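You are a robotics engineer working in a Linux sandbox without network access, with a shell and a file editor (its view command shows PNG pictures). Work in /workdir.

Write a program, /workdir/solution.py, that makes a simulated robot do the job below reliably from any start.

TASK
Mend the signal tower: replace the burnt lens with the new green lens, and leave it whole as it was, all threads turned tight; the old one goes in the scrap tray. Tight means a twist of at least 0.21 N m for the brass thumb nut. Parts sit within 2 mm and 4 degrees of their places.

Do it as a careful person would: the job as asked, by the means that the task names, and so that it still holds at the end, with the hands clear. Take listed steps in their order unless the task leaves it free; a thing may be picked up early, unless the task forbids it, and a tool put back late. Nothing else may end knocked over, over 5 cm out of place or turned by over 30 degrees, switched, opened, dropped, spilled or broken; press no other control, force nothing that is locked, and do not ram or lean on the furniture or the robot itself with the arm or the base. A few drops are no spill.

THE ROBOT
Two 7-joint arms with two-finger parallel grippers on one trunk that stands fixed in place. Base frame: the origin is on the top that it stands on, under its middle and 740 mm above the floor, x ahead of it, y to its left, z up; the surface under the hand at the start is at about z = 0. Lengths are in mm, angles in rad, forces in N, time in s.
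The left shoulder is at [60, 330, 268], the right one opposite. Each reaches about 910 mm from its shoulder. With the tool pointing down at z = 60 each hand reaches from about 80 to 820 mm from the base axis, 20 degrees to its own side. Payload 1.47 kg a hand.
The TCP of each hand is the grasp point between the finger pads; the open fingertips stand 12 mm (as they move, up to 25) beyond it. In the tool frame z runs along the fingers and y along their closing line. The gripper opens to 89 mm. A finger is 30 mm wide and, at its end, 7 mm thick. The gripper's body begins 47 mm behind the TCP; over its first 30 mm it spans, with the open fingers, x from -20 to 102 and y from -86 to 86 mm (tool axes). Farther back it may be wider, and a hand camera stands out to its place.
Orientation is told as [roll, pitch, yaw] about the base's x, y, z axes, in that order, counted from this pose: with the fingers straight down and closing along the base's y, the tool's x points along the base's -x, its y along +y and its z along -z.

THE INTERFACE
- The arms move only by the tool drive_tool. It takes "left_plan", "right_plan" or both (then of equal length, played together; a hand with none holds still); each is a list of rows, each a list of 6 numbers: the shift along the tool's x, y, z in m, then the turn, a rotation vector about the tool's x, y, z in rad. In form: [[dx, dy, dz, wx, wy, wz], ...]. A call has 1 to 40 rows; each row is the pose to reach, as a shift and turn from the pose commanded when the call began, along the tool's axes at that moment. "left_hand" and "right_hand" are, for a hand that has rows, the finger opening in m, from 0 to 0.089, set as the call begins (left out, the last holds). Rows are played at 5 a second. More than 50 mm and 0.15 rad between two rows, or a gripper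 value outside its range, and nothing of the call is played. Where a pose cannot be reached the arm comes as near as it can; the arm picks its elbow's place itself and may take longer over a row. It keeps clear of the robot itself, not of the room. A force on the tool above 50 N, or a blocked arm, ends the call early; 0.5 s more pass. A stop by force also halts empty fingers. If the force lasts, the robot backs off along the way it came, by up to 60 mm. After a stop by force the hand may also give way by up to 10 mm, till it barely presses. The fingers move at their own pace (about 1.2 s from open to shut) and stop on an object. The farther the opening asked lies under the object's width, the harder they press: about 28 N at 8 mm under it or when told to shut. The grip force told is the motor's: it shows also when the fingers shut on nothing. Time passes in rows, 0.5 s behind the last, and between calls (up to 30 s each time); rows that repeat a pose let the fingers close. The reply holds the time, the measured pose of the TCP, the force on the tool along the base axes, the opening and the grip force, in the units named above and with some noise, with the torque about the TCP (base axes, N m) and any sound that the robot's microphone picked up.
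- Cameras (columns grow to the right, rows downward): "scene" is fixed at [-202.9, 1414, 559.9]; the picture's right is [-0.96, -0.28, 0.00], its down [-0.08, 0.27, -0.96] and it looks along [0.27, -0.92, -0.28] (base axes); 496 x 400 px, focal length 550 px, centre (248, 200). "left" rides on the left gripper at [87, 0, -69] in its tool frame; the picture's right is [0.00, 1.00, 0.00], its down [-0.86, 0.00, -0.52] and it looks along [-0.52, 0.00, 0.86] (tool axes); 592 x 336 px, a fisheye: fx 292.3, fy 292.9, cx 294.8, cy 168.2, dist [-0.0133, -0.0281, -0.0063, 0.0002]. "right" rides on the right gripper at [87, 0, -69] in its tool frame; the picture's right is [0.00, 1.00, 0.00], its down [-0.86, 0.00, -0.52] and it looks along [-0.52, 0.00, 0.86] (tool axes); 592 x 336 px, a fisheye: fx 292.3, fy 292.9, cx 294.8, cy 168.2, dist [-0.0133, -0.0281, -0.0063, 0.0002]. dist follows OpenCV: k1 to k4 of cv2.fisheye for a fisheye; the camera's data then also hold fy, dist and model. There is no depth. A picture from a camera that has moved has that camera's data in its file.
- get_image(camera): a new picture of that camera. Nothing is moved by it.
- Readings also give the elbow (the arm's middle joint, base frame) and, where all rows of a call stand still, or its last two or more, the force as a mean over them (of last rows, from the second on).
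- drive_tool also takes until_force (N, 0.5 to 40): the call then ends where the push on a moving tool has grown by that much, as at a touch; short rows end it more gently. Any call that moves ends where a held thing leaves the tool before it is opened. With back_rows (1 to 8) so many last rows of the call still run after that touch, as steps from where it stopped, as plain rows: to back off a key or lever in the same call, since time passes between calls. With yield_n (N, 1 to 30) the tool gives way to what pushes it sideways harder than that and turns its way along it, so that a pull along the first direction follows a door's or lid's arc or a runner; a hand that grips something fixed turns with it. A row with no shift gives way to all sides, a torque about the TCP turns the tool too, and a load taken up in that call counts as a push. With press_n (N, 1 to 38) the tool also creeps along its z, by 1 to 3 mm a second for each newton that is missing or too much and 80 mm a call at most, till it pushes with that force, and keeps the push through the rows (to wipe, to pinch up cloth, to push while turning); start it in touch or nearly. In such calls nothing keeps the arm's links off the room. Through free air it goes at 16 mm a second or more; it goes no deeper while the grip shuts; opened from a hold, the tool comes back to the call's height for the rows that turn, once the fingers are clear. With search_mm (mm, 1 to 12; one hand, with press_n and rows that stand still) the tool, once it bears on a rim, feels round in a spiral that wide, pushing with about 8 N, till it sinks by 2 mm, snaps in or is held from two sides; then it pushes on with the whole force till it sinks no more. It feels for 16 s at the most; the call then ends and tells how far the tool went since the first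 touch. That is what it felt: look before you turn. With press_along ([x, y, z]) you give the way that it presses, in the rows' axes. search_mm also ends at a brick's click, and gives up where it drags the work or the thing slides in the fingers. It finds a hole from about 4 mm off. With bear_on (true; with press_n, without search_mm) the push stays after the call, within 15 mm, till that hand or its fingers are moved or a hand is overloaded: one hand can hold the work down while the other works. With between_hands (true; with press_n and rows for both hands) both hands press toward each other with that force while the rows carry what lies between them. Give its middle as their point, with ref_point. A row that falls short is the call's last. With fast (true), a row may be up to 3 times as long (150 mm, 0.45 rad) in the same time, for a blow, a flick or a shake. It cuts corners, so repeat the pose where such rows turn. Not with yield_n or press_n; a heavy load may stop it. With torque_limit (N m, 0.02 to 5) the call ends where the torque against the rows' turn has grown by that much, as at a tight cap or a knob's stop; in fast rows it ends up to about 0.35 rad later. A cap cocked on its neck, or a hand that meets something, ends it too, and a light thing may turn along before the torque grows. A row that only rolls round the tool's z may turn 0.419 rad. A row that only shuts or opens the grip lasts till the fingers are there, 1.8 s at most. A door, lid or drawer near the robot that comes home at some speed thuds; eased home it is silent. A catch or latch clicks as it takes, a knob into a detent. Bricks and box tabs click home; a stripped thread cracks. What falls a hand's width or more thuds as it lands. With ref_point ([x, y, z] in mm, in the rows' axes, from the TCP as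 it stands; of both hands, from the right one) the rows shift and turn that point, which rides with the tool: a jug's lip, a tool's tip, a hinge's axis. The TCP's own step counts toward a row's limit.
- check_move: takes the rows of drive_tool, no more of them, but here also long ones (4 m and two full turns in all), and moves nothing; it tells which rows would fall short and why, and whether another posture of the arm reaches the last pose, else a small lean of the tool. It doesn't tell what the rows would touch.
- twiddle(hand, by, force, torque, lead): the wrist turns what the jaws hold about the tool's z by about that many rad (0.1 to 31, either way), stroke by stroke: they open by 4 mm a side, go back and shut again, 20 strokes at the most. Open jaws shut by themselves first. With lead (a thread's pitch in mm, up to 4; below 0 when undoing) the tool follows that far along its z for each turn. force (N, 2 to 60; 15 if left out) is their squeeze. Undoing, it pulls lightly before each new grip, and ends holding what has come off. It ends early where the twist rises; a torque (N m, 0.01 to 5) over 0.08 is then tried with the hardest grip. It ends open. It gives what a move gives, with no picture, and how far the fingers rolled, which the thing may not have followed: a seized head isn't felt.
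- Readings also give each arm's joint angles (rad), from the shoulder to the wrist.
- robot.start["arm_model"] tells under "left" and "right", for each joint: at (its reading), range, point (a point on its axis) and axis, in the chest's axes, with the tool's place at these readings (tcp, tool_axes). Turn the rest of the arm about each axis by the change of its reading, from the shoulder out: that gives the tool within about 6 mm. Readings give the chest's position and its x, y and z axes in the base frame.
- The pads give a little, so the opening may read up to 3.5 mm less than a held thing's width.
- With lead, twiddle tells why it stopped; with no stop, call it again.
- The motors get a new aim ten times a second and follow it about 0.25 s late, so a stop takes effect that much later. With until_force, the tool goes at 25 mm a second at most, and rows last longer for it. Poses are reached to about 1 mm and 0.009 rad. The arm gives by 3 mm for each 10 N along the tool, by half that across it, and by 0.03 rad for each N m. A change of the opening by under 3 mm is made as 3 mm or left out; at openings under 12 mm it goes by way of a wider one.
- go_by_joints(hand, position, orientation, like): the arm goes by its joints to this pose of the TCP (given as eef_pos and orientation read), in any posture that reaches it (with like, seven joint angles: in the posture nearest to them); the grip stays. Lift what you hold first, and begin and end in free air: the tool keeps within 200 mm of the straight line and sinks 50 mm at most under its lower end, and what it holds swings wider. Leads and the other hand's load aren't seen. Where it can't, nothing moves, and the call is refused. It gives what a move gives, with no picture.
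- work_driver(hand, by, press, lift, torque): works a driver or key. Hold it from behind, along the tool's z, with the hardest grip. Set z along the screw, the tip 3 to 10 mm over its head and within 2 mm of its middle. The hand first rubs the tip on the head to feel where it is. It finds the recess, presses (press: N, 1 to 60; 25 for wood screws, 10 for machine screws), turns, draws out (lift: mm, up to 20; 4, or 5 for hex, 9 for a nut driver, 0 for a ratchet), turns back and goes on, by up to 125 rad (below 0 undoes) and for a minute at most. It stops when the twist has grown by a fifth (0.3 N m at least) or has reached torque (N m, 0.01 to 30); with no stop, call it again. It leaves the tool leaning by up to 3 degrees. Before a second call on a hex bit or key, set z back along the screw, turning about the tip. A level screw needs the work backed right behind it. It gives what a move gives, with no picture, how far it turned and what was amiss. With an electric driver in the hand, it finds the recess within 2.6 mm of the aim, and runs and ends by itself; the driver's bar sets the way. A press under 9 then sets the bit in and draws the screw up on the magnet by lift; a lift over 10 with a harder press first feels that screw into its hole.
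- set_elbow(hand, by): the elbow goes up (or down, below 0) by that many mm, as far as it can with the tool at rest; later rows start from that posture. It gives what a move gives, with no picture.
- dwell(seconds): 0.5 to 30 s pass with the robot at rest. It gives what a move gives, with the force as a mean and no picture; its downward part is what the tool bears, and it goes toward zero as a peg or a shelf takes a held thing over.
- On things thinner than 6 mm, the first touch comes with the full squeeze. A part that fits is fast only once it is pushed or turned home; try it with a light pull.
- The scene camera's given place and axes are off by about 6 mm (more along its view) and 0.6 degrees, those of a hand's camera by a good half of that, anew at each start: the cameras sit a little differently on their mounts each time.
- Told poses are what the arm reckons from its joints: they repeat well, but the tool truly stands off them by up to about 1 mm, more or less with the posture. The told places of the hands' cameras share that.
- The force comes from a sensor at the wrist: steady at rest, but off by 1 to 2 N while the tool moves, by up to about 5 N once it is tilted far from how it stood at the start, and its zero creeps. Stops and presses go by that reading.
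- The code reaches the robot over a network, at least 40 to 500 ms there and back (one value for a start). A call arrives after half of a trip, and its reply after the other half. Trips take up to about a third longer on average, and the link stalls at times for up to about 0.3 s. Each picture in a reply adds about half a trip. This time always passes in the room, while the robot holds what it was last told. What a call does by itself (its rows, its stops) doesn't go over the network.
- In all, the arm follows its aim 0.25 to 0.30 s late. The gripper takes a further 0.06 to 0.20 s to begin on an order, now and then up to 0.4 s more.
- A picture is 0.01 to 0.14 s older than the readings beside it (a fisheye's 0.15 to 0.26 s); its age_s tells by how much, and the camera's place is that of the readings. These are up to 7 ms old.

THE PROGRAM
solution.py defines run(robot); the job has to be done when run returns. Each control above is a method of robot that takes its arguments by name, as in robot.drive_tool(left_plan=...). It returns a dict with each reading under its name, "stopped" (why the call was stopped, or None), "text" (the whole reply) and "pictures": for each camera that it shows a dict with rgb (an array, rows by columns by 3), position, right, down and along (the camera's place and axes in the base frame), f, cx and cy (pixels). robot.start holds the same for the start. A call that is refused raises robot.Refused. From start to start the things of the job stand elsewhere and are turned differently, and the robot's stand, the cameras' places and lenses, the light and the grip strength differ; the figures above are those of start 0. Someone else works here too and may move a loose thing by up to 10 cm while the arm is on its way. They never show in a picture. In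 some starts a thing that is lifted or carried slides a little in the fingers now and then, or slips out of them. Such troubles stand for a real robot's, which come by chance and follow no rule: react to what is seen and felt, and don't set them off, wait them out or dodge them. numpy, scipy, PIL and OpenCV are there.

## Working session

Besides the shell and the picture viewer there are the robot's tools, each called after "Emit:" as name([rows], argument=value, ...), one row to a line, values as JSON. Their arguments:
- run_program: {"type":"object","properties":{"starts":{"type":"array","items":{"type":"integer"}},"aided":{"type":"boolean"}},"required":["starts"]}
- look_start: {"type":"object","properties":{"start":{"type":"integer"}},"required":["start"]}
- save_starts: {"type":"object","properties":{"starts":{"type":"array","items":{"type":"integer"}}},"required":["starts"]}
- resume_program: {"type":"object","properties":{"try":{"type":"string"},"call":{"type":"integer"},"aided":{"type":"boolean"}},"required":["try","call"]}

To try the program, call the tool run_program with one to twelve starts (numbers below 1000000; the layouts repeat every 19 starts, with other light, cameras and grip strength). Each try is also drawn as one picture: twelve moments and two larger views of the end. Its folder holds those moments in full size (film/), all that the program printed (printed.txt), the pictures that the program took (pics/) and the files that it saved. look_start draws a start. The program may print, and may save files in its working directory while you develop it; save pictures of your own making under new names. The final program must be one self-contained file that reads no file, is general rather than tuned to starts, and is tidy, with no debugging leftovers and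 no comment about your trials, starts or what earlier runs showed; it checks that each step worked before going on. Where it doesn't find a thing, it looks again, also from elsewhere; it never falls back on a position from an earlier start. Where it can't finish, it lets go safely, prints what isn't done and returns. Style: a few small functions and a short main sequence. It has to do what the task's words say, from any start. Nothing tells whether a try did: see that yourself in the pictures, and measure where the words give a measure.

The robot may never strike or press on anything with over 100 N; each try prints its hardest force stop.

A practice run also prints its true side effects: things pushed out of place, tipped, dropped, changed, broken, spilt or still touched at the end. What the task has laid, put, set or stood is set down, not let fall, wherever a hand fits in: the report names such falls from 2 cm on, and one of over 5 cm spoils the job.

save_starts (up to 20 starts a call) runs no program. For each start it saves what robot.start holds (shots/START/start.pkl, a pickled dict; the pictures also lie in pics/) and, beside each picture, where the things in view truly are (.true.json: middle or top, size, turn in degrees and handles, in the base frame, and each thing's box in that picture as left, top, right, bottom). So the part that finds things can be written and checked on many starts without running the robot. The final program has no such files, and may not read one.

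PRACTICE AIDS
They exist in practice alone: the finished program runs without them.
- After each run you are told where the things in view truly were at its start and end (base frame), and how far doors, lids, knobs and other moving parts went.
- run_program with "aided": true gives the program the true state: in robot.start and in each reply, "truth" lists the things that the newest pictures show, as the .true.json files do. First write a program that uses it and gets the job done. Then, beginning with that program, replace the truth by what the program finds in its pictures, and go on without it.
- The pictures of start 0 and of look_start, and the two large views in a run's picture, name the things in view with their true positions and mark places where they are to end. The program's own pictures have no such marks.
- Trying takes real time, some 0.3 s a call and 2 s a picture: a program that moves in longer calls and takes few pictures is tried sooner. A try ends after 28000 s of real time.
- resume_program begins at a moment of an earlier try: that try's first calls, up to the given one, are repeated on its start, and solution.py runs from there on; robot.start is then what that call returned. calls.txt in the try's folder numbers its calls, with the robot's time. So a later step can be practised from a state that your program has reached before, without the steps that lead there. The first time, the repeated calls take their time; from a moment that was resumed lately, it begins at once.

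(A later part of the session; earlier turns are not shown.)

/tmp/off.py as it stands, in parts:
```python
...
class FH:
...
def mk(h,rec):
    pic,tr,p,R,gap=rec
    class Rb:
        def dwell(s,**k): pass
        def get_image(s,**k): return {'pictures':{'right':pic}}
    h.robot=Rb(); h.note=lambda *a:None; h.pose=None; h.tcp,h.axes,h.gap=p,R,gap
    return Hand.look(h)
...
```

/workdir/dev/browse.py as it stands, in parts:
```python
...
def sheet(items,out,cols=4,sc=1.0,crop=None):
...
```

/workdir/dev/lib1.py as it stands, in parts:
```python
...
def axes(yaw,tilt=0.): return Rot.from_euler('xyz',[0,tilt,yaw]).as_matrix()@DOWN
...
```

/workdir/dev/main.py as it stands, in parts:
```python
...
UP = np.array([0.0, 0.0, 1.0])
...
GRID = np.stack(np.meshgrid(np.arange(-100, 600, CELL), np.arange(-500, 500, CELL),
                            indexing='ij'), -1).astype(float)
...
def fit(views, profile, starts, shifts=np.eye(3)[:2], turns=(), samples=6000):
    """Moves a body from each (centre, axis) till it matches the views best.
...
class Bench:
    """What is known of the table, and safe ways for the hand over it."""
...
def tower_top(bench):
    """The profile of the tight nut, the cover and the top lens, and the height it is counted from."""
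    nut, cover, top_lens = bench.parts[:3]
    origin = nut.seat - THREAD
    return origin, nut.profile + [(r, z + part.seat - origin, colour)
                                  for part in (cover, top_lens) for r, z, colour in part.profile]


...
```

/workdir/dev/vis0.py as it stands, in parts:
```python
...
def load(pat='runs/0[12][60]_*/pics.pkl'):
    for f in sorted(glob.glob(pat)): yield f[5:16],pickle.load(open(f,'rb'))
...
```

```bash
cd /workdir; for d in runs/023_* runs/022_*; do echo $d; grep -E "^SEE cal" $d/log.txt; done; sed -n 1,60p runs/022_start58/log.txt | cut -c1-220; cat dev/browse.py; cat dev/vis1.py | head -60
```

```text
runs/023_start57
SEE cal [184.52 150.12] [ 0.46  1.19 -6.95]
runs/023_start60
SEE cal [184.69  -0.29] [ 3.69  0.35 -5.68]
runs/023_start61
SEE cal [185.5  150.33] [ 0.5  -1.62 -8.05]
runs/023_start62
SEE cal [133.61  49.56] [ 0.34 -1.38 -3.5 ]
runs/023_start63
SEE cal [185.44   0.64] [ 0.45  1.05 -5.21]
runs/023_start64
SEE cal [135.    50.65] [ 0.3   1.45 -5.6 ]
runs/023_start66
SEE cal [185.16   0.51] [ 0.08  0.43 -9.43]
runs/023_start70
SEE cal [184.73  99.89] [-2.15 -0.79  1.2 ]
runs/023_start71
SEE cal [185.18 200.64] [3.26 0.1  3.69]
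runs/023_start72
SEE cal [134.21 149.82] [ 2.07  2.34 -1.67]
runs/023_start73
SEE cal [185.34  99.23] [  2.27   0.15 -12.5 ]
runs/023_start75
SEE cal [185.21 200.77] [-1.01  0.05  1.64]
runs/022_start57
SEE cal [184.63 149.92] [ 0.64  1.46 -5.91]
runs/022_start58
SEE cal [185.64 149.84] [  1.89   1.01 -10.98]
#1 go_by position=[380 520 450] orientation=[0.  0.  1.4] | [ 373.2 -117.3  384.7] [0. 0. 0.] F [0.0, 0.0, 0.0] gap 88.9 q [ 1.  -0.3 -0.3  1.9 -0.1  1.6 -2.4] t 1.5
#2 go_by position=[ 300 -150  400] orientation=[ 0.    0.52 -1.2 ] | [ 299.8 -149.9  400. ] [ 0.    0.52 -1.2 ] F [-1.1, -0.3, 0.2] gap 88.9 q [ 0.2 -0.6  0.   2.2  0.5  1.7 -1.7] t 3.3
== survey 
#4 drive plan=2 | [ 300.5 -149.7  399.5] [-0.01  0.51 -1.19] F [-1.2, -0.1, 0.1] gap 88.9 q [ 0.2 -0.6 -0.   2.2  0.5  1.7 -1.7] t 4.6
#6 pic 0
#8 drive plan=12 | [289.7 110.8 401.4] [-0.    0.53 -1.2 ] F [-1.5, 0.0, 0.2] gap 88.9 q [ 0.4 -0.2  0.5  1.9  0.6  1.2 -1.2] t 9.6
#10 pic 1
#12 drive plan=8 | [150.   29.2 400.5] [ 0.    0.52 -0.6 ] F [-0.4, 0.1, 0.0] gap 88.9 q [ 0.5 -0.5  0.4  2.   0.7  1.6 -1.7] t 13.8
#14 pic 2
#16 drive plan=8 | [ 199.9 -130.4  400.3] [-0.    0.52 -0.3 ] F [0.0, 0.4, -0.1] gap 88.9 q [ 0.5 -0.5  0.   2.1  0.4  2.  -2.2] t 18.0
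#18 pic 3
SEE tray None [ 287.23 -144.12] [290.0, -143.0, 18.0]
#20 drive plan=14 | [184.1 147.1 230.3] [ 0.    0.52 -0.39] F [-0.5, 0.1, -0.1] gap 88.9 q [ 0.6  0.1  0.5  2.   0.5  1.2 -1.9] t 23.5
#22 pic 4
#24 drive plan=14 | [184.9 146.2 229.6] [-0.    0.52 -1.91] F [-1.2, -0.4, 0.5] gap 88.9 q [ 0.5 -0.3  0.9  2.5  0.4  0.4 -0.2] t 29.0
#26 pic 5
#28 drive plan=14 | [184.6 146.7 230. ] [0.   0.52 2.89] F [0.8, 0.0, 0.1] gap 88.9 q [ 0.9  0.2  0.7  1.9 -0.7  1.3  2.1] t 35.3
#30 pic 6
#32 drive plan=6 | [184.4 146.9 230. ] [-0.    0.01  2.88] F [0.3, -0.1, -0.1] gap 88.9 q [ 0.6  0.1  0.7  1.9 -0.1  1.1  1.6] t 39.2
#34 pic 7
#36 drive plan=14 | [184.7 146.6 230.1] [-0.   0.  -1.9] F [0.1, -0.3, -0.1] gap 88.9 q [ 0.6  0.1  0.8  1.9 -0.1  1.1  0.1] t 44.6
#38 pic 8
#40 drive plan=14 | [184.5 146.7 229.8] [ 0.   0.  -0.4] F [0.4, -0.1, 0.0] gap 88.9 q [ 0.5  0.1  0.9  1.9 -0.1  1.1 -1.4] t 50.3
#42 pic 9
SEE cal [185.64 149.84] [  1.89   1.01 -10.98]
== locate green lens
== survey 
#44 drive plan=16 | [ 299.6 -150.2  401. ] [ 0.    0.52 -1.2 ] F [-1.2, -0.1, 0.0] gap 88.9 q [ 0.2 -0.6  0.   2.2  0.5  1.7 -1.7] t 56.3
#46 pic 10
#48 drive plan=12 | [289.6 110.2 399.9] [-0.    0.52 -1.2 ] F [-1.4, -0.1, 0.1] gap 88.9 q [ 0.3 -0.2  0.5  1.9  0.6  1.3 -1.2] t 61.3
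#50 pic 11
#52 drive plan=8 | [149.6  29.7 400.2] [ 0.    0.52 -0.6 ] F [-0.7, 0.1, -0.1] gap 88.9 q [ 0.4 -0.5  0.4  2.   0.7  1.6 -1.7] t 65.5
#54 pic 12
#56 drive plan=8 | [ 200.1 -130.3  399.7] [ 0.    0.52 -0.3 ] F [-0.1, 0.3, -0.3] gap 88.9 q [ 0.4 -0.5  0.1  2.1  0.4  2.  -2.3] t 69.7
#58 pic 13
SEE tray None [ 291.85 -145.48] [290.0, -143.0, 18.0]
SEE cand green lens [array([ 150., -133.])]
#60 drive plan=12 | [ 149.9 -132.8  129.3] [-0.01  0.   -0.4 ] F [0.3, -0.1, -0.1] gap 88.9 q [ 0.6 -1.   0.6  3.   0.6  1.1 -2.1] t 76.0
#62 pic 14
#64 drive plan=13 | [ 149.4 -132.9  129.6] [ 0.  -0.  -1.8] F [0.2, -0.2, 0.0] gap 88.9 q [ 0.3 -1.2  0.9  2.9  0.8  1.3 -0.9] t 81.2
#65 drive plan=12 | [ 149.6 -132.5  130.6] [-0.    0.01  3.09] F [0.2, -0.2, 0.0] gap 88.9 q [ 0.1 -1.5  1.   2.9  1.   1.6  0.4] t 84.4
#67 pic 15
SEE study green lens True [ 150.62 -128.25   20.  ] [0. 0. 1.] q 0.91 err [0.62 0.75 0.  ] tilt 0
== unscrew nut
#69 drive plan=14 | [186.3 149.7 215.7] [0.   0.   2.88] F [-0.1, -0.3, -0.1] gap 88.9 q [ 0.6  0.1  0.8  2.  -0.1  1.1  1.7] t 91.0
#70 drive plan=1 hand=0.044 | [186.2 149.3 215.5] [-0.    0.    2.88] F [0.0, -0.3, -0.1] gap 43.6 q [ 0.6  0.1  0.8  2.  -0.1  1.1  1.7] t 92.7
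#71 drive plan=5 until_force=6 | [184.8 150.2 193.8] [-0.    0.    2.88] F [0.4, -0.1, -0.1] gap 43.6 q [ 0.6  0.2  0.8  2.  -0.1  1.   1.7] t 94.5
#73 pic 16
SEE rod nut 1.0 was 99 q 0.74 [185.0, 150.0, 173.0]
#74 drive plan=1 | [185.5 150.5 192.8] [ 0.   -0.01  2.88] F [0.2, -0.1, 0.1] gap 43.6 q [ 0.6  0.2  0.8  2.  -0.1  1.   1.7] t 97.0
#75 twidd by=-2.9 force=30 lead=-1 | [184.6 150.4 193.4] [ 0.   0.  -0.5] F [0.1, -0.2, -0.2] gap 41.8 q [ 0.3  0.3  1.1  2.  -0.3  1.  -1.1] t 108.5
     | fingers rolled: -2.897
     | strokes: 2
#76 drive plan=13 | [185.7 149.7 193.1] [-0.    0.   -2.01] F [0.4, 0.0, 0.0] gap 41.8 q [ 0.5  0.2  0.9  2.  -0.2  1.   0.3] t 111.8
#77 drive plan=12 | [185.6 149.8 192.9] [ 0.   -0.    2.88] F [0.2, -0.5, -0.3] gap 41.8 q [ 0.6  0.2  0.7  2.  -0.1  1.   1.7] t 115.1
#78 twidd by=-2.9 force=30 lead=-1 | [184.1 150.6 193.5] [ 0.   0.  -0.5] F [0.3, -0.3, 0.0] gap 42.1 q [ 0.3  0.2  1.   2.  -0.2  1.  -1.2] t 126.2
     | fingers rolled: -2.897
     | strokes: 2
#79 drive plan=13 | [185.9 150.1 193.4] [-0.    0.   -2.01] F [0.2, -0.1, -0.2] gap 42.1 q [ 0.5  0.2  0.8  2.  -0.1  1.   0.3] t 129.5
#80 drive plan=12 | [185.3 149.9 194.3] [0.   0.   2.88] F [0.5, -0.2, -0.1] gap 42.1 q [ 0.7  0.2  0.7  2.  -0.1  1.   1.7] t 132.7
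import pickle,sys,cv2,numpy as np
def sheet(items,out,cols=4,sc=1.0,crop=None):
    ims=[]
    for im,label in items:
        im=im[...,::-1].copy()
        if crop: im=im[crop[1]:crop[3],crop[0]:crop[2]]
        im=cv2.resize(im,None,fx=sc,fy=sc,interpolation=cv2.INTER_CUBIC if sc>=1 else cv2.INTER_AREA)
        cv2.putText(im,label,(3,12),0,0.42,(0,255,255),1); ims.append(im)
    H=max(i.shape[0] for i in ims); W=max(i.shape[1] for i in ims)
    ims=[cv2.copyMakeBorder(i,0,H-i.shape[0],0,W-i.shape[1],0) for i in ims]
    while len(ims)%cols: ims.append(ims[0]*0)
    cv2.imwrite(out,np.vstack([np.hstack(ims[i:i+cols]) for i in range(0,len(ims),cols)]))
if __name__=='__main__':
    P=pickle.load(open(sys.argv[1]+'/pics.pkl','rb'))
    if len(sys.argv)==2:
        print(' '.join(f"{i}:{p[2][2]:.0f}/{p[4]:.0f}" for i,p in enumerate(P)))
    else:
        sheet([(P[int(i)][0]['rgb'],f"{i} {P[int(i)][2].round()}") for i in sys.argv[2:]],'view/a.png',4,1.0,(136,40,456,336))
from vis0 import *
import vis0
from scipy.spatial.transform import Rotation as Rot
SHAPE['grey']=[(0,-9,'grey'),(20,-9,'grey'),(20,-5,'grey'),(25,-5,'grey'),(25,9,'grey'),(0,9,None)]
SHAPE['brass']=[(0,-7.5,'brass'),(13.8,-7.5,'brass'),(13.8,7.5,'brass'),(0,7.5,None)]
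def lift(shape,z): return [(r,h+z,c) for r,h,c in shape]
def stack(*items):
    out=[]
    for n,z in items: out+=lift(SHAPE[n],z)
    return out
TOP=stack(('red',-41.5),('grey',-16.5),('brass',0))
BOX={'table':((-.09,.09),(-.1,.11),(-1.2,1)),'black':((-.35,.15),(.08,1),(-9,-.6)),'grey':((-.3,.05),(.11,1),(-1.15,.1)),
 'brass':((-.1,.32),(-9,-.33),(-9,9)),'burnt':((-.03,.3),(-.6,-.08),(-9,-.15)),'orange':((.2,.7),(-9,-.42),(-9,9)),'red':((.45,9),(-.4,9),(-9,9)),'green':((-9,-.33),(-9,.1),(-9,9))}
def matches(v,ref):
    f=v.feat-ref; W=np.zeros((len(CL),*f.shape[:2]),np.float32)
    for n,box in BOX.items():
        lo,hi=np.array(box,np.float32).T
        W[CL.index(n)]=np.clip((np.minimum(f-lo,hi-f)/np.float32([.06,.06,.15])).min(-1),-1,1)*v.open
    v.W=W; return v
def paint(shape,centre,axis,eye,rays):
    o=eye-centre; oz,dz=o@axis,rays@axis
    a,b,c=1-dz*dz,rays@o-oz*dz,o@o-oz*oz
    near=np.full(len(rays),np.inf); col=np.zeros(len(rays),int)
    with np.errstate(all='ignore'):
      for (r0,z0,name),(r1,z1,_) in zip(shape,shape[1:]):
        if name is None: continue
        if z0==z1:
            t=(z0-oz)/dz; rr=(a*t+2*b)*t+c; hit=(rr-r0*r0)*(rr-r1*r1)<=0
        else:
            t=(-b-np.sign(z1-z0)*np.sqrt(b*b-a*(c-r0*r0)))/a; z=oz+t*dz; hit=(z-z0)*(z-z1)<=0
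        hit&=t<near; near[hit]=t[hit]; col[hit]=CL.index(name)
    return col
def fit(views,shape,centre,axis,moves,step=4.,last=0.12,n=5000,margin=14):
    size=max(np.hypot(r,z) for r,z,_ in shape)+margin; data=[]
    for v in views:
        d=centre-v.eye; L=np.linalg.norm(d)
        idx=np.flatnonzero(v.open&(v.rays@(d/L).astype(np.float32)>np.cos(size/L)))
        idx=np.random.default_rng(0).permutation(idx)[:n]
        data.append((v.eye,v.rays.reshape(-1,3)[idx].astype(float),v.W.reshape(len(CL),-1)[:,idx]))
    def score(c,a):
        tot=cnt=0
        for eye,rays,W in data:
            col=paint(shape,c,a,eye,rays); tot+=W[col,np.arange(len(col))].sum(); cnt+=np.count_nonzero(col)
        return tot,cnt,c,a
    best=score(np.array(centre,float),np.array(axis,float)); ev=0
    while step>=last:
        before=best[0]
        for m in moves:
            for s in(step,-step):
                a=best[3]+np.cross(s*m[3:],best[3]); t=score(best[2]+s*m[:3],a/np.linalg.norm(a)); ev+=1
                if t[0]>best[0]: best=t; break
        if best[0]<=before: step/=2
    return best[2],best[3],best[0]/max(best[1],1),ev
XY=np.eye(6)[:2]; XYZ=np.eye(6)[:3]
def overlay(v,shape,c,a,half=110):
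    lab=paint(shape,c,a,v.eye,v.rays.reshape(-1,3).astype(float)).reshape(v.open.shape).astype(np.uint8)
    k=2; im=cv2.resize(v.pic['rgb'],None,fx=k,fy=k,interpolation=cv2.INTER_CUBIC); lab=cv2.resize(lab,None,fx=k,fy=k,interpolation=cv2.INTER_NEAREST)
    e=(lab!=np.roll(lab,1,0))|(lab!=np.roll(lab,1,1)); im[e]=(0,255,255)
    o=cv2.resize(v.open.astype(np.uint8),None,fx=k,fy=k,interpolation=cv2.INTER_NEAREST); im[(o!=np.roll(o,1,0))|(o!=np.roll(o,1,1))]=(255,0,255)
    u=(v.project(c)*k).astype(int); h=int(half*1.45); im=cv2.copyMakeBorder(im,h,h,h,h,0); u=np.clip(u,0,[592*k,336*k])
```

```bash
cd /workdir; python3 -c "
import pickle
P=pickle.load(open('runs/023_start60/pics.pkl','rb'))
print(len(P))
for k,v in P[5][1].items(): print(k,v)
print({k:v for k,v in P[5][0].items() if k!='rgb'})
"; grep -E "^(SEE|EVENT|==)" runs/022_start58/log.txt | cut -c1-200
```

```text
10
green lens {'name': 'green lens', 'centre': [37.0, -175.0, 20.0], 'size': [50.0, 50.0, 40.0], 'yaw': 98.0, 'tilt': 0, 'foot_top_z': [0.0, 40.0]}
orange lens {'name': 'orange lens', 'centre': [185.0, 0.0, 96.0], 'size': [50.0, 50.0, 40.0], 'yaw': -90.0, 'tilt': 0, 'foot_top_z': [76.0, 116.0]}
red lens {'name': 'red lens', 'centre': [185.0, 0.0, 132.0], 'size': [50.0, 50.0, 40.0], 'yaw': -90.0, 'tilt': 0, 'foot_top_z': [112.0, 152.0]}
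grey tower cover {'name': 'grey tower cover', 'centre': [185.0, 0.0, 157.0], 'size': [50.0, 50.0, 18.0], 'yaw': -90.0, 'tilt': 0, 'foot_top_z': [148.0, 166.0]}
brass thumb nut {'name': 'brass thumb nut', 'centre': [185.0, 0.0, 173.0], 'size': [28.0, 27.0, 15.0], 'yaw': -90.0, 'tilt': 0, 'foot_top_z': [166.0, 181.0]}
burnt lens {'name': 'burnt lens', 'centre': [185.0, 0.0, 60.0], 'size': [50.0, 50.0, 40.0], 'yaw': -90.0, 'tilt': 0, 'foot_top_z': [40.0, 80.0]}
scrap tray {'name': 'scrap tray', 'centre': [251.0, -191.0, 18.0], 'size': [130.0, 110.0, 35.0], 'yaw': -106.0, 'tilt': 0, 'foot_top_z': [0.0, 35.0]}
leaflet {'name': 'leaflet', 'centre': [335.0, 352.0, 133.0], 'size': [420.0, 193.0, 265.0], 'yaw': -108.0, 'tilt': 0, 'foot_top_z': [0.0, 265.0]}
{'position': array([193.9,  35.1, 332.4]), 'right': array([ 0.9476, -0.3193, -0.0018]), 'down': array([-0.3192, -0.9474,  0.0243]), 'along': array([-0.0096, -0.0224, -0.9997]), 'f': 292.3, 'cx': 294.8, 'cy': 168.2, 'fy': 292.9, 'dist': array([-0.0133, -0.0281, -0.0063,  0.0002]), 'model': 'fisheye', 'age_s': 0.208}
== survey 
SEE tray None [ 287.23 -144.12] [290.0, -143.0, 18.0]
SEE cal [185.64 149.84] [  1.89   1.01 -10.98]
== locate green lens
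== survey 
SEE tray None [ 291.85 -145.48] [290.0, -143.0, 18.0]
SEE cand green lens [array([ 150., -133.])]
SEE study green lens True [ 150.62 -128.25   20.  ] [0. 0. 1.] q 0.91 err [0.62 0.75 0.  ] tilt 0
== unscrew nut
SEE rod nut 1.0 was 99 q 0.74 [185.0, 150.0, 173.0]
== set_aside nut
SEE confirm nut [201.73   9.37   7.56] [0. 0. 1.] moved 1.4 q 0.85 err [ 1.73 -0.63 -0.44] tilt 0
== pick cover
SEE rod cover -0.2 was 99 q 0.79 [185.0, 150.0, 157.0]
== set_aside cover
SEE confirm cover [290.75  55.08   9.13] [0. 0. 1.] moved 0.5 q 0.74 err [ 0.75 -0.92  0.13] tilt 0
== pick red lens
SEE rod red lens 4.5 was 99 q 0.66 [185.0, 150.0, 132.0]
== set_aside red lens
SEE confirm red lens [334.51 144.43  20.09] [0. 0. 1.] moved 0.7 q 0.91 err [ 1.51 -0.57  0.09] tilt 0
== pick orange lens
SEE rod orange lens 3.1 was 99 q 0.39 [185.0, 150.0, 96.0]
== set_aside orange lens
SEE confirm orange lens [396.25  69.61  20.11] [0. 0. 1.] moved 1.0 q 0.65 err [ 1.25 -0.39  0.11] tilt 0
== pick burnt lens
SEE rod burnt lens 4.0 was 99 q 0.35 [185.0, 151.0, 60.0]
== scrap burnt lens
SEE confirm burnt lens [ 293.35 -145.7    24.13] [0. 0. 1.] moved 1.4 q 0.43 err [ 1.35 -0.7   0.13] tilt 0
== pick green lens
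SEE confirm green lens [ 151.5 -129.    20. ] [0. 0. 1.] moved 1.2 q 0.82 err [1.5 0.  0. ] tilt 0
== mount green lens
SEE rod green lens 4.5 was 4.0 q 0.57 [185.0, 150.0, 60.0]
== pick orange lens
SEE confirm orange lens [396.25  69.61  20.11] [0. 0. 1.] moved 0.0 q 0.64 err [ 1.25 -0.39  0.11] tilt 0
== mount orange lens
SEE rod orange lens 3.1 was 3.1 q 0.38 [185.0, 150.0, 96.0]
== pick red lens
SEE confirm red lens [334.63 144.43  20.09] [0. 0. 1.] moved 0.1 q 0.89 err [ 1.63 -0.57  0.09] tilt 0
== mount red lens
SEE rod red lens 6.1 was 4.5 q 0.65 [185.0, 149.0, 132.0]
== pick cover
SEE confirm cover [290.38  55.7    9.13] [0. 0. 1.] moved 0.7 q 0.74 err [ 0.38 -0.3   0.13] tilt 0
== mount cover
SEE rod cover -0.6 was -0.2 q 0.84 [185.0, 151.0, 157.0]
== pick nut
SEE confirm nut [201.48   9.87   7.56] [0. 0. 1.] moved 0.6 q 0.87 err [ 1.48 -0.13 -0.44] tilt 0
== mount nut
SEE rod nut 1.8 was 1.0 q 0.81 [185.0, 150.0, 179.0]
== tighten nut
SEE rod nut 1.4 was 1.0 q 0.74 [185.0, 150.0, 173.0]
== withdraw 
```

```bash
cd /workdir; cat > /tmp/cal2.py <<'EOF'
import sys; sys.path.insert(0,'/tmp')
from off import *
out={}
for f in sorted(glob.glob('runs/02[23]_*/pics.pkl')):
    P=pickle.load(open(f,'rb')); h=FH(); b=Bench(h); V=[mk(h,P[i]) for i in range(10)]
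    K={}
    for i in range(10): K.update(P[i][1])
    T=np.array(K['red lens']['centre'][:2])
    height,profile=tower_top(b); exp=np.r_[T,height]; S=[]
    for v in V:
        ray=(exp-v.eye)/np.linalg.norm(exp-v.eye); u=np.cross(v.axes[1],ray); u/=np.linalg.norm(u)
        q,c,_=fit([v],profile,[(exp,UP)],[u,np.cross(ray,u),3*ray],samples=12000)
        S.append((q,c,v.eye,v.axes))
    out[f[5:16]]=(T,S)
pickle.dump(out,open('/tmp/sight.pkl','wb'))
EOF
python3 /tmp/cal2.py; cat > /tmp/cal3.py <<'EOF'
import pickle,numpy as np
np.set_printoptions(suppress=True,precision=2,linewidth=220)
out=pickle.load(open('/tmp/sight.pkl','rb'))
def skew(v): return np.array([[0,-v[2],v[1]],[v[2],0,-v[0]],[-v[1],v[0],0]])
def solve(S,wr,rot,idx):
    A=[];B=[]
    for i in idx:
        q,c,e,ax=S[i]
        if q<.35: continue
        d=c-e; L=np.linalg.norm(d); r=d/L
        W=(np.eye(3)-(1-wr)*np.outer(r,r))/(0.3+L*0.001)
        # true = c + ax.T@shift + (ax.T@w) x d
        A.append(W@np.c_[np.eye(3)[:,:2],-ax.T,skew(d)@ax.T*rot]); B.append(W@(c-[0,0,173.5]))
    A.append(np.diag([0,0,1/2.5,1/2.5,1/4,1/.004,1/.004,1/.004])); B.append(np.zeros(8))
    x=np.linalg.lstsq(np.vstack(A),np.concatenate(B),rcond=None)[0]
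    return x,np.sqrt(np.mean((np.vstack(A)@x-np.concatenate(B))**2)),len(A)-1
for k,(T,S) in out.items():
    s=k
    for wr,rot,idx in((1,0,range(4,10)),(0,0,range(4,10)),(0,1,range(10))):
        x,r,n=solve(S,wr,rot,idx); s+=' | %s %s %s r%.1f n%d'%(x[:2]-T,x[2:5].round(1),(x[5:]*1000).round() if rot else '',r,n)
    print(s)
EOF
python3 /tmp/cal3.py
```

```text
022_start57 | [-0.21 -0.27] [ 0.7  1.2 -6.1]  r1.0 n6 | [-0.5 -0.2] [0.6 2.1 0.8]  r0.2 n6 | [-0.43 -0.22] [-0.4  1.8 -2.9] [ 1.  7. -0.] r0.5 n9
022_start58 | [0.7  0.23] [  1.9   0.8 -10.5]  r1.3 n6 | [ 0.73 -0.04] [ 1.9  1.6 -4.4]  r0.4 n6 | [ 0.78 -0.01] [ 1.5  1.7 -6.6] [ 2.  2. -5.] r0.4 n9
023_start57 | [-0.56 -0.16] [ 0.5  1.2 -6.2]  r1.6 n6 | [-0.67 -0.02] [0.4 2.1 0.8]  r0.3 n6 | [-0.61 -0.08] [-0.7  1.9 -2.5] [ 1.  7. -1.] r0.6 n9
023_start60 | [-0.45 -0.41] [ 3.3  0.3 -5.9]  r0.6 n6 | [-0.58 -0.45] [ 3.3  0.8 -2.4]  r0.4 n6 | [-0.69 -0.37] [ 2.7  0.1 -2.9] [-4.  3. -4.] r0.6 n10
023_start61 | [0.98 0.24] [ 0.6 -1.5 -8.2]  r2.0 n6 | [0.7  0.31] [ 0.5 -0.4 -0.5]  r0.3 n6 | [0.69 0.3 ] [-0.2 -0.7 -3.4] [ 1.  4. -0.] r0.4 n9
023_start62 | [-1.4  -0.77] [ 0.3 -1.4 -3.6]  r1.1 n6 | [-1.58 -0.67] [ 0.2 -0.8  0.3]  r0.3 n6 | [-1.46 -0.6 ] [0.2 0.1 1.6] [5. 0. 6.] r0.9 n10
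023_start63 | [0.81 0.52] [ 0.7  0.8 -4.5]  r1.5 n6 | [0.31 0.64] [ 0.5  1.2 -2.1]  r0.3 n6 | [0.35 0.68] [ 1.4  0.4 -3.7] [-3. -6. -2.] r0.7 n10
023_start64 | [0.26 0.55] [ 0.4  1.7 -5. ]  r1.3 n6 | [-0.18  0.7 ] [ 0.2  2.1 -1.8]  r0.3 n6 | [-0.22  0.76] [-0.3  1.6 -1.8] [-3.  4.  2.] r0.6 n10
023_start66 | [-0.34  0.48] [-0.1  0.3 -9.1]  r1.4 n6 | [-0.29  0.49] [-0.1  1.1 -3.2]  r0.4 n6 | [-0.25  0.49] [ 0.3  0.4 -6.7] [-1. -2.  1.] r0.7 n10
023_start70 | [-0.39 -0.41] [-2.2 -1.   0.4]  r0.8 n6 | [-0.21 -0.4 ] [-2.1 -0.3  5. ]  r0.4 n6 | [-0.1  -0.43] [-2.6 -0.5  4.9] [-2.  3. -6.] r0.5 n10
023_start71 | [0.18 0.71] [3.3 0.2 3.9]  r1.2 n6 | [0.13 0.5 ] [3.2 0.8 8. ]  r0.6 n6 | [0.17 0.48] [2.6 0.8 6.2] [1. 4. 1.] r0.6 n9
023_start72 | [-0.73 -0.29] [ 2.2  2.6 -2.2]  r1.1 n6 | [-1.   -0.14] [2.  3.1 2.6]  r0.4 n6 | [-1.06 -0.2 ] [1.9 3.  3.5] [-2.  2.  3.] r0.5 n9
023_start73 | [ 0.27 -0.93] [  2.1   0.4 -12. ]  r1.3 n6 | [ 0.07 -0.78] [ 1.9  1.2 -5.9]  r0.5 n6 | [ 0.09 -0.75] [ 2.4  0.6 -7.6] [-2. -3.  2.] r0.5 n10
023_start75 | [0.44 0.87] [-0.9 -0.2  1.5]  r1.1 n6 | [0.17 0.85] [-1.   0.1  2.7]  r0.2 n6 | [0.2  0.91] [-0.9  0.1  4.1] [-1. -1. -2.] r0.3 n9
```

```bash
cd /workdir; cat dev/probe_reach.py; for s in 57 64; do cat runs/023_start$s/printed.txt | head -40; grep CHECK runs/023_start$s/log.txt | cut -c1-330 | head -8; done; ls runs/023_start64 runs/023_start64/film | head -40
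```

```text
def probe(robot):
    b=Bench(Hand(robot)); h=b.hand; park_left_arm(robot); h.jump(LOOKOUTS[0]); survey(b); calibrate(b)
    g=b.parts[5]; g.centre=np.array(_TRUTH['green lens']['centre'],float)
    h.move(*b.route(np.array(HUB))); h.set_fingers(66)
    _log('MAP',g.centre,b.tower)
    for tilt in (LEAN,0.35,0):
        g.tilt=tilt; s1=s2=s3=s4=''
        W=sorted([unwound(w[0]) for w in grasps(g)],key=lambda p:wrap(p[3]))
        for pose in W:
            way=b.route(pose,g); path=np.vstack([between(a,c,30) for a,c in zip([h.pose,*way],[*way,pose])])
            some=path[np.linspace(0,len(path)-1,min(len(path),40)).round().astype(int)]
            try: t=robot._r.check_move(right_plan=h.rows(some))['text']
            except robot.Refused as e: t='refused'
            s1+='  '+('Y' if 'every row' in t else 'o' if 'other arm' in t else 'b' if 'body' in t else 'R' if t=='refused' else 'j' if 'joint' in t else 's' if 'itself' in t else '-')
            O=b.obstacles(g); O2=np.array([o for o in O if tuple(o) not in MAST_FOOT])
            s2+='%3d'%min(b.clearance(pose,66,O2),99); s3+='%3d'%np.clip(b.clearance(pose,66,np.array(MAST_FOOT+PILLARS)),-9,99); s4+='%3d'%(wrist_bearing(pose)[1]/10)
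        _log('MAP',tilt,s1); 
        if tilt==LEAN: _log('MAP room',s2); _log('MAP robo',s3); _log('MAP span',s4)
def wrap(a): return (a+np.pi+.01)%(2*np.pi)-np.pi
runs/023_start64:
bench.pkl
calls.txt
film
film.png
log.txt
pics
pics.pkl
printed.txt
solution.py

runs/023_start64/film:
00_0s.png
01_11s.png
02_17s.png
03_28s.png
04_33s.png
05_43s.png
06_49s.png
07_60s.png
08_65s.png
09_76s.png
10_81s.png
11_88s.png
```

```bash
cd /workdir; for s in 57 64 62 75; do grep -A5 "^MAP \[" runs/023_start$s/log.txt | cut -c1-130; done; python3 - <<'EOF'
import pickle,sys
sys.path.insert(0,'dev')
from browse import sheet
P=pickle.load(open('runs/023_start64/pics.pkl','rb'))
sheet([(P[i][0]['rgb'],str(i)) for i in range(4)],'view/a.png',2,1.0)
EOF
```

```text
MAP [ 60. 106.  20.] [184.52 150.12]
MAP 0.52   b  b  b  b  b  b  b  b  Y  Y  Y  Y  Y  Y  Y  Y  Y  Y  Y  Y  Y  Y  Y  o  o  o  o  o  o  Y  Y  b
MAP room  51 50 49 50 53 57 62 57 45 34 24 18 15 17 13 -3-18-29-32-24-10  5 20 16 16 21 29 39 51 60 59 55
MAP robo  -9 -9 -9 -9 -9 -9 -9 -9 -9 -9 -9 -9 -9 -9 -9 -6  3 15 27 28 11 -9 -9 -9 -9 -9 -9 -9  6 -4 -9 -9
MAP span  45 42 40 38 35 33 32 31 30 31 32 33 35 38 40 42 45 47 49 51 53 54 55 56 56 56 55 54 53 51 49 47
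MAP 0.35   Y  Y  Y  Y  Y  Y  Y  Y  Y  Y  Y  Y  Y  Y  Y  Y  Y  Y  Y  Y  Y  Y  Y  Y  o  o  o  o  Y  Y  Y  Y
MAP [103. 136.  20.] [135.    50.65]
MAP 0.52   Y  Y  Y  Y  Y  Y  Y  Y  Y  Y  Y  Y  Y  Y  Y  Y  Y  Y  Y  Y  Y  Y  Y  o  o  o  o  o  o  b  Y  Y
MAP room  12  0-11-20-24-22-16-26-42-43-43-43-36-23-17-24-24-17-14-14  0 17 19 15 11  9  8  9 12 16 21 18
MAP robo  24 12 -9 -9 -9 -9 -9 -6  6 18 27 25 24 27 34 43 40 32 25 22 18 -5 -9 -9 -9 -9 -9 -9 -9 -9 13 22
MAP span  47 44 42 39 37 36 34 34 34 34 35 37 39 42 44 47 49 51 53 55 57 58 59 59 59 59 58 57 55 54 52 49
MAP 0.35   Y  Y  Y  Y  Y  Y  Y  Y  Y  Y  Y  Y  Y  Y  Y  Y  Y  Y  Y  Y  Y  Y  Y  Y  Y  o  o  b  b  Y  Y  Y
MAP [ 115. -215.   20.] [133.61  49.56]
MAP 0.52   b  b  b  j  j  b  j  b  b  b  j  j  b  b  b  b  Y  Y  Y  Y  Y  Y  j  j  b  Y  Y  Y  Y  b  j  j
MAP room  32 39 46 53 60 53 45 38 31 26 22 17 11  9 11 15 17 22 29 37 36 37 33 25 18 15 11  9 12 17 22 26
MAP robo  -9 -9 -9 -9 -9 -9 -9 -9 -9 -9 -9 -9 -9 -9 -9 -9 -9 -4 -5 -9 -9 -9 -9 -9 -9 -7 -2 -6 -9 -9 -9 -9
MAP span  13 11  9  6  4  1  0  3  5  8 10 12 14 16 18 20 21 22 23 24 25 25 25 25 24 24 23 22 20 19 17 15
MAP 0.35   j  j  j  b  b  j  b  j  j  j  j  j  j  b  b  b  b  Y  Y  Y  b  b  j  j  b  Y  Y  Y  Y  b  j  j
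MAP [  3. 150.  20.] [185.21 200.77]
MAP 0.52   b  b  b  b  b  b  b  b  b  Y  Y  Y  Y  Y  Y  Y  Y  Y  Y  Y  o  o  o  o  o  o  o  o  o  o  b  b
MAP room  99 92 82 73 67 65 66 70 78 67 59 57 60 69 48 30 18 11 12 20 34 53 74 72 74 79 87 96 99 99 99 99
MAP robo  18 11  8  7 -9 -9 -9 -9 -9 -9 -9  4 13  9  8 12 13 12 -5 -9 -9 -9 -9 -9 -9 -9 -9 -2 12 13 18 26
MAP span  51 49 46 44 41 39 37 36 35 35 36 37 39 41 43 46 48 50 53 55 57 58 59 60 61 61 60 60 58 57 55 53
MAP 0.35   Y  Y  Y  Y  Y  Y  Y  Y  Y  Y  Y  Y  Y  Y  Y  Y  Y  Y  Y  Y  o  o  o  o  o  o  o  o  o  o  Y  Y
```

View /workdir/view/a.png

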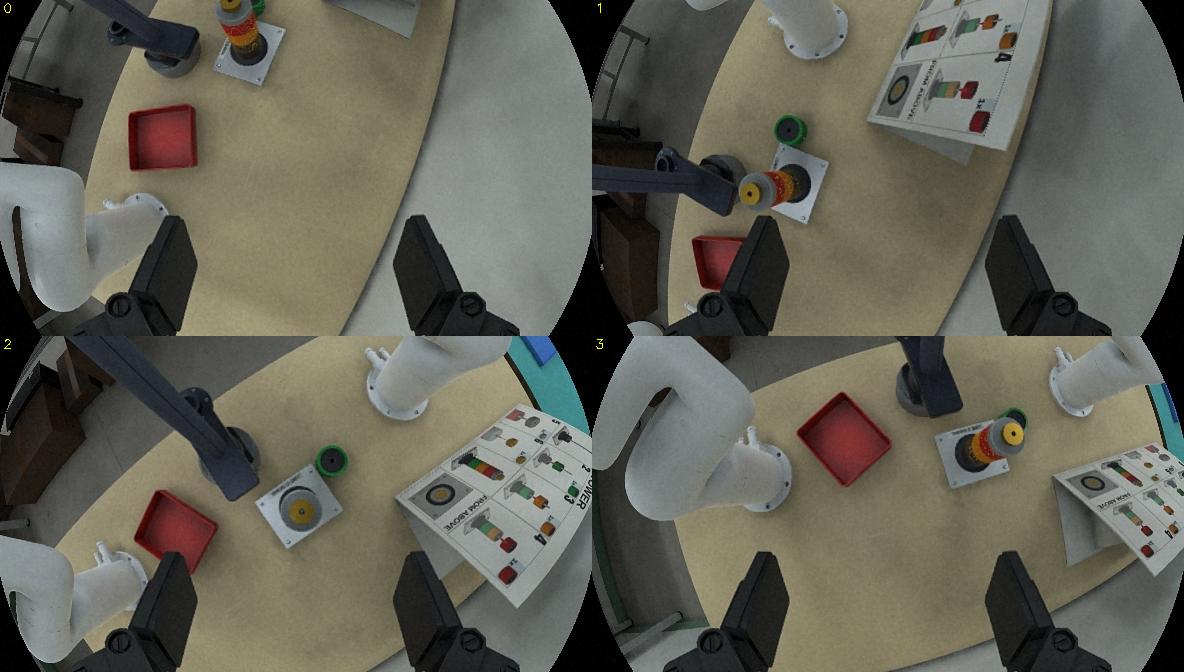

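View /workdir/runs/023_start64/film/11_88s.png

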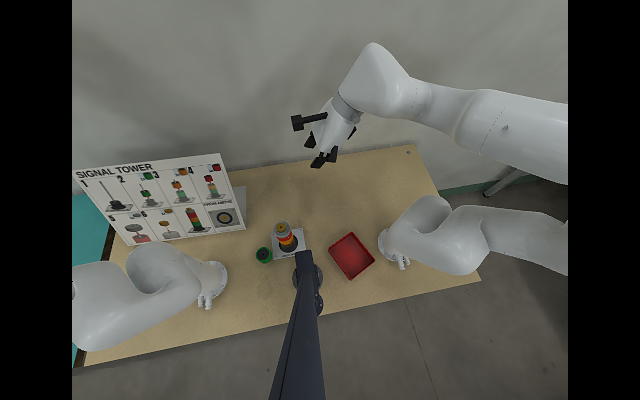

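```bash
cd /workdir; awk '/== unscrew/,/== pick cover/' runs/022_start58/log.txt | tail -32 | cut -c1-200; awk '/== mount green/,/== pick orange/' runs/022_start58/log.txt | cut -c1-200;  awk '/== mount nut/,/== withdraw/' runs/022_start58/log.txt | grep -v "drive plan=1[23] |" | grep -v "strokes\|rolled" | cut -c1-220
```

```text
#111 drive plan=8 until_force=8 | [185.4 149.8 198.5] [-0.   0.  -0.5] F [0.6, 0.2, -0.2] gap 27.7 q [ 0.6  0.2  0.8  2.  -0.1  1.  -1.2] t 310.7
     | stopped in row 6 (right hand): TOUCH; the commanded pose now lies on the row's line, as far along as the tool got
#112 drive plan=1 hand=0.046 | [185.4 149.8 198.5] [-0.   0.  -0.5] F [0.4, -0.1, -0.3] gap 45.7 q [ 0.6  0.2  0.8  2.  -0.1  1.  -1.2] t 312.3
#113 drive plan=13 | [186.1 150.3 198.7] [ 0.  0. -2.] F [0.2, -0.1, -0.2] gap 45.7 q [ 0.7  0.1  0.7  2.  -0.1  1.   0.3] t 315.6
#114 drive plan=12 | [185.4 149.9 198.2] [0.   0.   2.88] F [0.3, -0.2, 0.1] gap 45.7 q [ 0.8  0.1  0.6  2.  -0.1  1.   1.6] t 318.8
#115 twidd by=-2.9 force=30 lead=-1 | [184.4 150.6 198.6] [ 0.   0.  -0.5] F [0.2, 0.0, -0.1] gap 41.8 q [ 0.6  0.2  0.8  2.  -0.1  1.  -1.2] t 330.4
     | fingers rolled: -2.897
     | strokes: 2
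#116 drive plan=1 | [185.4 149.  198.6] [ 0.   0.  -0.5] F [0.4, -0.3, -0.1] gap 41.8 q [ 0.6  0.2  0.8  2.  -0.1  1.  -1.2] t 331.4
#117 drive plan=1 hand=0.016 | [185.8 149.1 198.6] [ 0.   0.  -0.5] F [1.3, 1.6, -0.1] gap 28.1 q [ 0.6  0.2  0.8  2.  -0.1  1.  -1.2] t 332.9
#118 drive plan=8 until_force=8 | [185.8 149.2 198.6] [ 0.   0.  -0.5] F [1.5, -0.3, 0.1] gap 28.1 q [ 0.6  0.2  0.8  2.  -0.1  1.  -1.2] t 334.8
     | stopped in row 6 (right hand): TOUCH; the commanded pose now lies on the row's line, as far along as the tool got
#119 drive plan=1 hand=0.046 | [185.8 149.2 198.7] [ 0.   0.  -0.5] F [0.4, 0.0, 0.0] gap 45.7 q [ 0.6  0.2  0.8  2.  -0.1  1.  -1.2] t 336.1
#120 drive plan=13 | [185.9 149.2 198.6] [ 0.    0.   -2.01] F [0.3, -0.3, -0.1] gap 45.7 q [ 0.7  0.1  0.6  2.  -0.1  1.   0.3] t 339.5
#121 drive plan=12 | [186.1 150.4 197.8] [0.   0.   2.89] F [0.5, -0.1, 0.0] gap 45.7 q [ 0.8  0.1  0.5  2.  -0.1  1.   1.6] t 342.6
#122 twidd by=-2.9 force=30 lead=-1 | [183.9 150.1 203.6] [ 0.   -0.   -0.49] F [0.3, -0.3, -0.7] gap 27.4 q [ 0.6  0.2  0.8  2.  -0.1  1.1 -1.2] t 351.9
     | fingers rolled: -2.897
     | strokes: 2
     | stopped: it has come off its thread and is still held
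#123 drive plan=1 | [184.9 150.6 200. ] [ 0.   -0.   -0.49] F [-1.2, -1.1, 2.2] gap 27.4 q [ 0.6  0.2  0.8  2.  -0.1  1.  -1.2] t 352.9
#124 drive plan=1 hand=0.016 | [184.3 150.7 197.9] [ 0.    0.   -0.49] F [-2.6, 2.6, -1.7] gap 27.4 q [ 0.6  0.2  0.8  2.  -0.1  1.  -1.2] t 353.8
#125 drive plan=8 until_force=8 | [186.1 149.7 206.8] [ 0.   -0.   -0.49] F [0.2, -0.1, -0.7] gap 27.4 q [ 0.6  0.1  0.8  2.  -0.1  1.1 -1.2] t 356.2
== set_aside nut
#127 drive plan=16 | [199.   10.9 101. ] [ 0.    0.   -0.78] F [0.3, -0.1, -0.6] gap 27.4 q [ 0.5 -0.2  0.7  2.6  0.2  0.7 -1.3] t 360.4
#128 drive plan=1 | [198.6  10.9  86.4] [-0.    0.   -0.78] F [0.4, -0.2, -0.5] gap 27.4 q [ 0.5 -0.1  0.7  2.6  0.1  0.6 -1.3] t 361.3
#129 drive plan=23 until_force=4 | [199.5  11.2  25.6] [-0.    0.   -0.79] F [0.5, 0.0, -0.1] gap 27.4 q [ 0.5  0.1  0.7  2.6 -0.2  0.4 -1. ] t 366.6
     | stopped in row 22 (right hand): TOUCH; the commanded pose now lies on the row's line, as far along as the tool got
#130 drive plan=1 hand=0.045 | [199.5  11.2  25.6] [-0.    0.   -0.79] F [0.5, -0.2, 0.2] gap 45.4 q [ 0.5  0.1  0.7  2.6 -0.2  0.4 -1. ] t 367.9
#131 drive plan=3 | [198.6  11.3  86.9] [ 0.    0.   -0.79] F [0.4, -0.1, -0.2] gap 45.4 q [ 0.5 -0.1  0.7  2.6  0.1  0.6 -1.3] t 369.2
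#133 pic 17
SEE confirm nut [201.73   9.37   7.56] [0. 0. 1.] moved 1.4 q 0.85 err [ 1.73 -0.63 -0.44] tilt 0
== pick cover
== mount green lens
#214 drive plan=19 | [189.6 145.1 236.4] [ 0.    0.52 -0.98] F [-0.8, -0.2, -0.3] gap 49.0 q [ 0.4 -0.1  0.7  2.2  0.7  0.9 -1.5] t 521.2
#215 drive plan=28 until_force=4 | [188.9 144.6 154.8] [ 0.    0.52 -0.98] F [-0.8, -0.4, -0.4] gap 49.0 q [ 0.4  0.   0.8  2.3  0.8  0.6 -1.6] t 528.4
#216 drive plan=28 until_force=4 | [188.4 144.4 147.3] [ 0.    0.52 -0.98] F [-0.7, -1.3, -0.5] gap 49.0 q [ 0.4  0.1  0.8  2.3  0.8  0.6 -1.6] t 530.0
     | stopped in row 5 (right hand): TOUCH; the commanded pose now lies on the row's line, as far along as the tool got
#217 drive plan=3 press_n=8 search_mm=5 | [189.7 144.4  75. ] [ 0.    0.53 -0.96] F [-0.9, -0.8, 0.7] gap 49.0 q [ 0.5  0.3  0.8  2.4  0.7  0.4 -1.7] t 546.9
     | the right tool went since the first touch: [1.1, -0.1, -0.1]
     | stopped in row 3 (right hand): it sank and bears again, or is held from two sides; the commanded pose is now the measured one
#218 drive plan=2 until_force=4 | [189.8 144.3  75. ] [ 0.    0.53 -0.96] F [-1.1, -1.0, 0.9] gap 49.0 q [ 0.5  0.3  0.8  2.4  0.7  0.4 -1.7] t 548.1
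     | stopped in row 2 (right hand): TOUCH; the commanded pose now lies on the row's line, as far along as the tool got
#219 drive plan=1 hand=0.067 | [189.7 144.4  74.9] [ 0.    0.53 -0.96] F [-0.8, -0.2, 0.3] gap 67.0 q [ 0.5  0.3  0.8  2.4  0.7  0.4 -1.7] t 549.5
#220 drive plan=2 | [188.2 145.   75. ] [ 0.    0.53 -0.98] F [-0.9, -0.2, 0.1] gap 67.0 q [ 0.5  0.3  0.8  2.4  0.8  0.3 -1.7] t 550.6
#222 pic 28
SEE rod green lens 4.5 was 4.0 q 0.57 [185.0, 150.0, 60.0]
== pick orange lens
== mount nut
#285 drive plan=16 | [184.6 150.1 242.1] [ 0.01  0.   -1.38] F [0.1, -0.4, -0.1] gap 27.4 q [ 0.4  0.1  0.9  1.9 -0.1  1.2 -0.4] t 669.0
#286 drive plan=16 until_force=4 | [184.9 149.6 198.7] [-0.   -0.   -1.38] F [0.7, -0.2, 0.6] gap 27.4 q [ 0.4  0.2  0.9  2.  -0.2  1.1 -0.3] t 673.0
     | stopped in row 16 (right hand): TOUCH; the commanded pose now lies on the row's line, as far along as the tool got
#287 drive plan=1 hand=0.045 | [184.9 149.6 198.7] [-0.   -0.   -1.38] F [0.6, -0.2, 0.2] gap 45.7 q [ 0.4  0.2  0.9  2.  -0.2  1.1 -0.3] t 674.4
#288 drive plan=2 | [185.6 150.2 198.6] [ 0.01  0.   -1.37] F [0.1, -0.2, 0.5] gap 45.7 q [ 0.4  0.2  0.9  2.  -0.2  1.  -0.3] t 675.6
#290 pic 36
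SEE rod nut 1.8 was 1.0 q 0.81 [185.0, 150.0, 179.0]
== tighten nut
#291 drive plan=8 | [185.3 150.3 198.5] [ 0.   0.  -0.5] F [0.3, -0.3, 0.1] gap 45.7 q [ 0.3  0.2  1.   2.  -0.2  1.1 -1.2] t 679.6
#292 twidd by=2.9 force=30 lead=1 torque=0.35 | [184.  149.6 198.6] [-0.    0.    2.89] F [0.3, -0.3, 0.2] gap 41.8 q [ 0.7  0.1  0.7  2.  -0.1  1.   1.7] t 688.6
#295 twidd by=2.9 force=30 lead=1 torque=0.35 | [183.3 150.6 198. ] [ 0.   -0.    2.88] F [0.1, -0.5, 0.2] gap 41.8 q [ 0.7  0.1  0.6  2.  -0.1  1.   1.6] t 704.1
#298 twidd by=2.9 force=30 lead=1 torque=0.35 | [184.5 150.2 197. ] [0.   0.   2.88] F [0.4, -0.2, 0.2] gap 41.8 q [ 0.7  0.1  0.6  2.  -0.1  1.   1.6] t 719.5
#301 twidd by=2.9 force=30 lead=1 torque=0.35 | [185.  150.1 196.4] [ 0.   -0.    2.88] F [0.2, -0.4, 0.4] gap 41.8 q [ 0.8  0.1  0.6  2.  -0.1  1.   1.6] t 735.1
#304 twidd by=2.9 force=30 lead=1 torque=0.35 | [183.6 150.4 197.3] [-0.    0.    2.88] F [0.4, -0.4, 0.1] gap 41.8 q [ 0.8  0.1  0.6  2.  -0.1  1.   1.6] t 750.5
#307 twidd by=2.9 force=30 lead=1 torque=0.35 | [184.  150.2 196.2] [ 0.   -0.    2.88] F [0.3, -0.2, 0.3] gap 41.8 q [ 0.8  0.1  0.6  2.  -0.1  1.   1.6] t 766.1
#310 twidd by=2.9 force=30 lead=1 torque=0.35 | [183.7 150.5 195.6] [0.01 0.   2.89] F [0.2, -0.4, 0.3] gap 41.8 q [ 0.8  0.1  0.6  2.  -0.1  1.   1.6] t 781.6
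#313 twidd by=2.9 force=30 lead=1 torque=0.35 | [183.7 149.9 195.5] [-0.    0.    2.88] F [0.2, 0.0, 0.3] gap 41.8 q [ 0.8  0.1  0.6  2.  -0.1  1.   1.6] t 797.2
#316 twidd by=2.9 force=30 lead=1 torque=0.35 | [183.8 150.3 195.1] [-0.   -0.    2.88] F [0.4, -0.2, 0.4] gap 41.8 q [ 0.8  0.1  0.5  2.  -0.1  1.   1.6] t 812.6
#319 twidd by=2.9 force=30 lead=1 torque=0.35 | [183.7 150.6 194.1] [ 0.   -0.    2.89] F [0.1, -0.4, 0.4] gap 41.8 q [ 0.8  0.1  0.5  2.  -0.1  1.   1.6] t 828.1
#322 twidd by=2.9 force=30 lead=1 torque=0.35 | [184.4 150.6 193.8] [0.   0.   2.88] F [0.2, -0.4, 0.5] gap 41.8 q [ 0.8  0.1  0.5  2.  -0.1  1.   1.6] t 843.6
#325 twidd by=2.9 force=30 lead=1 torque=0.35 | [184.1 150.3 193.8] [ 0.   -0.    2.88] F [0.1, -0.5, 0.5] gap 41.8 q [ 0.8  0.1  0.5  2.  -0.1  1.   1.6] t 859.1
#328 twidd by=2.9 force=30 lead=1 torque=0.35 | [184.3 150.3 192.5] [0.   0.   2.89] F [-0.3, -0.2, 0.4] gap 42.1 q [ 0.8  0.1  0.5  2.  -0.1  1.   1.6] t 874.7
#331 twidd by=2.9 force=30 lead=1 torque=0.35 | [185.2 149.8 193.3] [ 0.    0.   -0.92] F [0.0, -0.5, 0.4] gap 41.8 q [ 0.6  0.2  0.7  2.  -0.1  1.  -0.8] t 894.7
     | stopped: the twist at the wrist rose to the torque asked for
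#332 drive plan=4 | [185.6 150.3 192. ] [ 0.   0.  -0.5] F [-0.1, -0.2, 0.2] gap 41.8 q [ 0.6  0.2  0.8  2.  -0.1  1.  -1.2] t 896.3
#333 twidd by=2.9 force=30 lead=1 torque=0.35 | [185.4 149.9 191.4] [ 0.    0.   -0.58] F [0.1, 0.0, 0.3] gap 41.8 q [ 0.6  0.2  0.8  2.  -0.1  1.  -1.1] t 909.1
     | stopped: the twist at the wrist rose to the torque asked for
#334 drive plan=1 hand=0.044 | [185.4 149.9 191.3] [ 0.    0.   -0.58] F [0.1, -0.3, 0.4] gap 44.3 q [ 0.6  0.2  0.8  2.  -0.1  1.  -1.1] t 910.6
#335 drive plan=1 | [185.5 149.7 193.6] [ 0.    0.   -0.58] F [0.1, -0.2, 0.5] gap 44.3 q [ 0.6  0.2  0.8  2.  -0.1  1.  -1.2] t 911.5
#337 pic 37
SEE rod nut 1.4 was 1.0 q 0.74 [185.0, 150.0, 173.0]
== withdraw 
```

```bash
cd /workdir; python3 - <<'EOF'
import pickle,sys,glob,cv2,numpy as np
sys.path.insert(0,'dev')
from main import GRID
from browse import sheet
it=[]
for f in sorted(glob.glob('runs/023_*/bench.pkl')):
    b=pickle.load(open(f,'rb'))
    im=np.zeros((*b['bare'].shape,3),np.uint8); im[b['bare']]=(200,180,120); im[b['tall']]=(60,60,255)
    for xy in list(b['rim'])+[b['tower']]:
        i,j=np.round((xy-GRID[0,0])/5).astype(int); im[i-1:i+1,j-1:j+1]=(255,0,0)
    ex=[GRID[:,0,0][b['bare'][:,j]].max(initial=0) for j in range(20,120,20)]
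    print(f[5:16],ex)
    it.append((im[::-1,::-1],f[14:16]))
sheet(it,'view/a.png',4,1.6)
EOF
```

```text
023_start57 [np.float64(495.0), np.float64(535.0), np.float64(495.0), np.float64(535.0), np.float64(535.0)]
023_start60 [np.float64(510.0), np.float64(535.0), np.float64(495.0), np.float64(535.0), np.float64(535.0)]
023_start61 [np.float64(500.0), np.float64(540.0), np.float64(495.0), np.float64(540.0), np.float64(540.0)]
023_start62 [np.float64(495.0), np.float64(495.0), np.float64(495.0), np.float64(495.0), np.float64(495.0)]
023_start63 [np.float64(490.0), np.float64(545.0), np.float64(495.0), np.float64(545.0), np.float64(545.0)]
023_start64 [np.float64(490.0), np.float64(490.0), np.float64(490.0), np.float64(485.0), np.float64(490.0)]
023_start66 [np.float64(505.0), np.float64(545.0), np.float64(495.0), np.float64(540.0), np.float64(540.0)]
023_start70 [np.float64(505.0), np.float64(545.0), np.float64(490.0), np.float64(545.0), np.float64(545.0)]
023_start71 [np.float64(495.0), np.float64(540.0), np.float64(495.0), np.float64(540.0), np.float64(540.0)]
023_start72 [np.float64(490.0), np.float64(485.0), np.float64(490.0), np.float64(490.0), np.float64(485.0)]
023_start73 [np.float64(510.0), np.float64(535.0), np.float64(490.0), np.float64(535.0), np.float64(535.0)]
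023_start75 [np.float64(500.0), np.float64(545.0), np.float64(495.0), np.float64(545.0), np.float64(550.0)]
```

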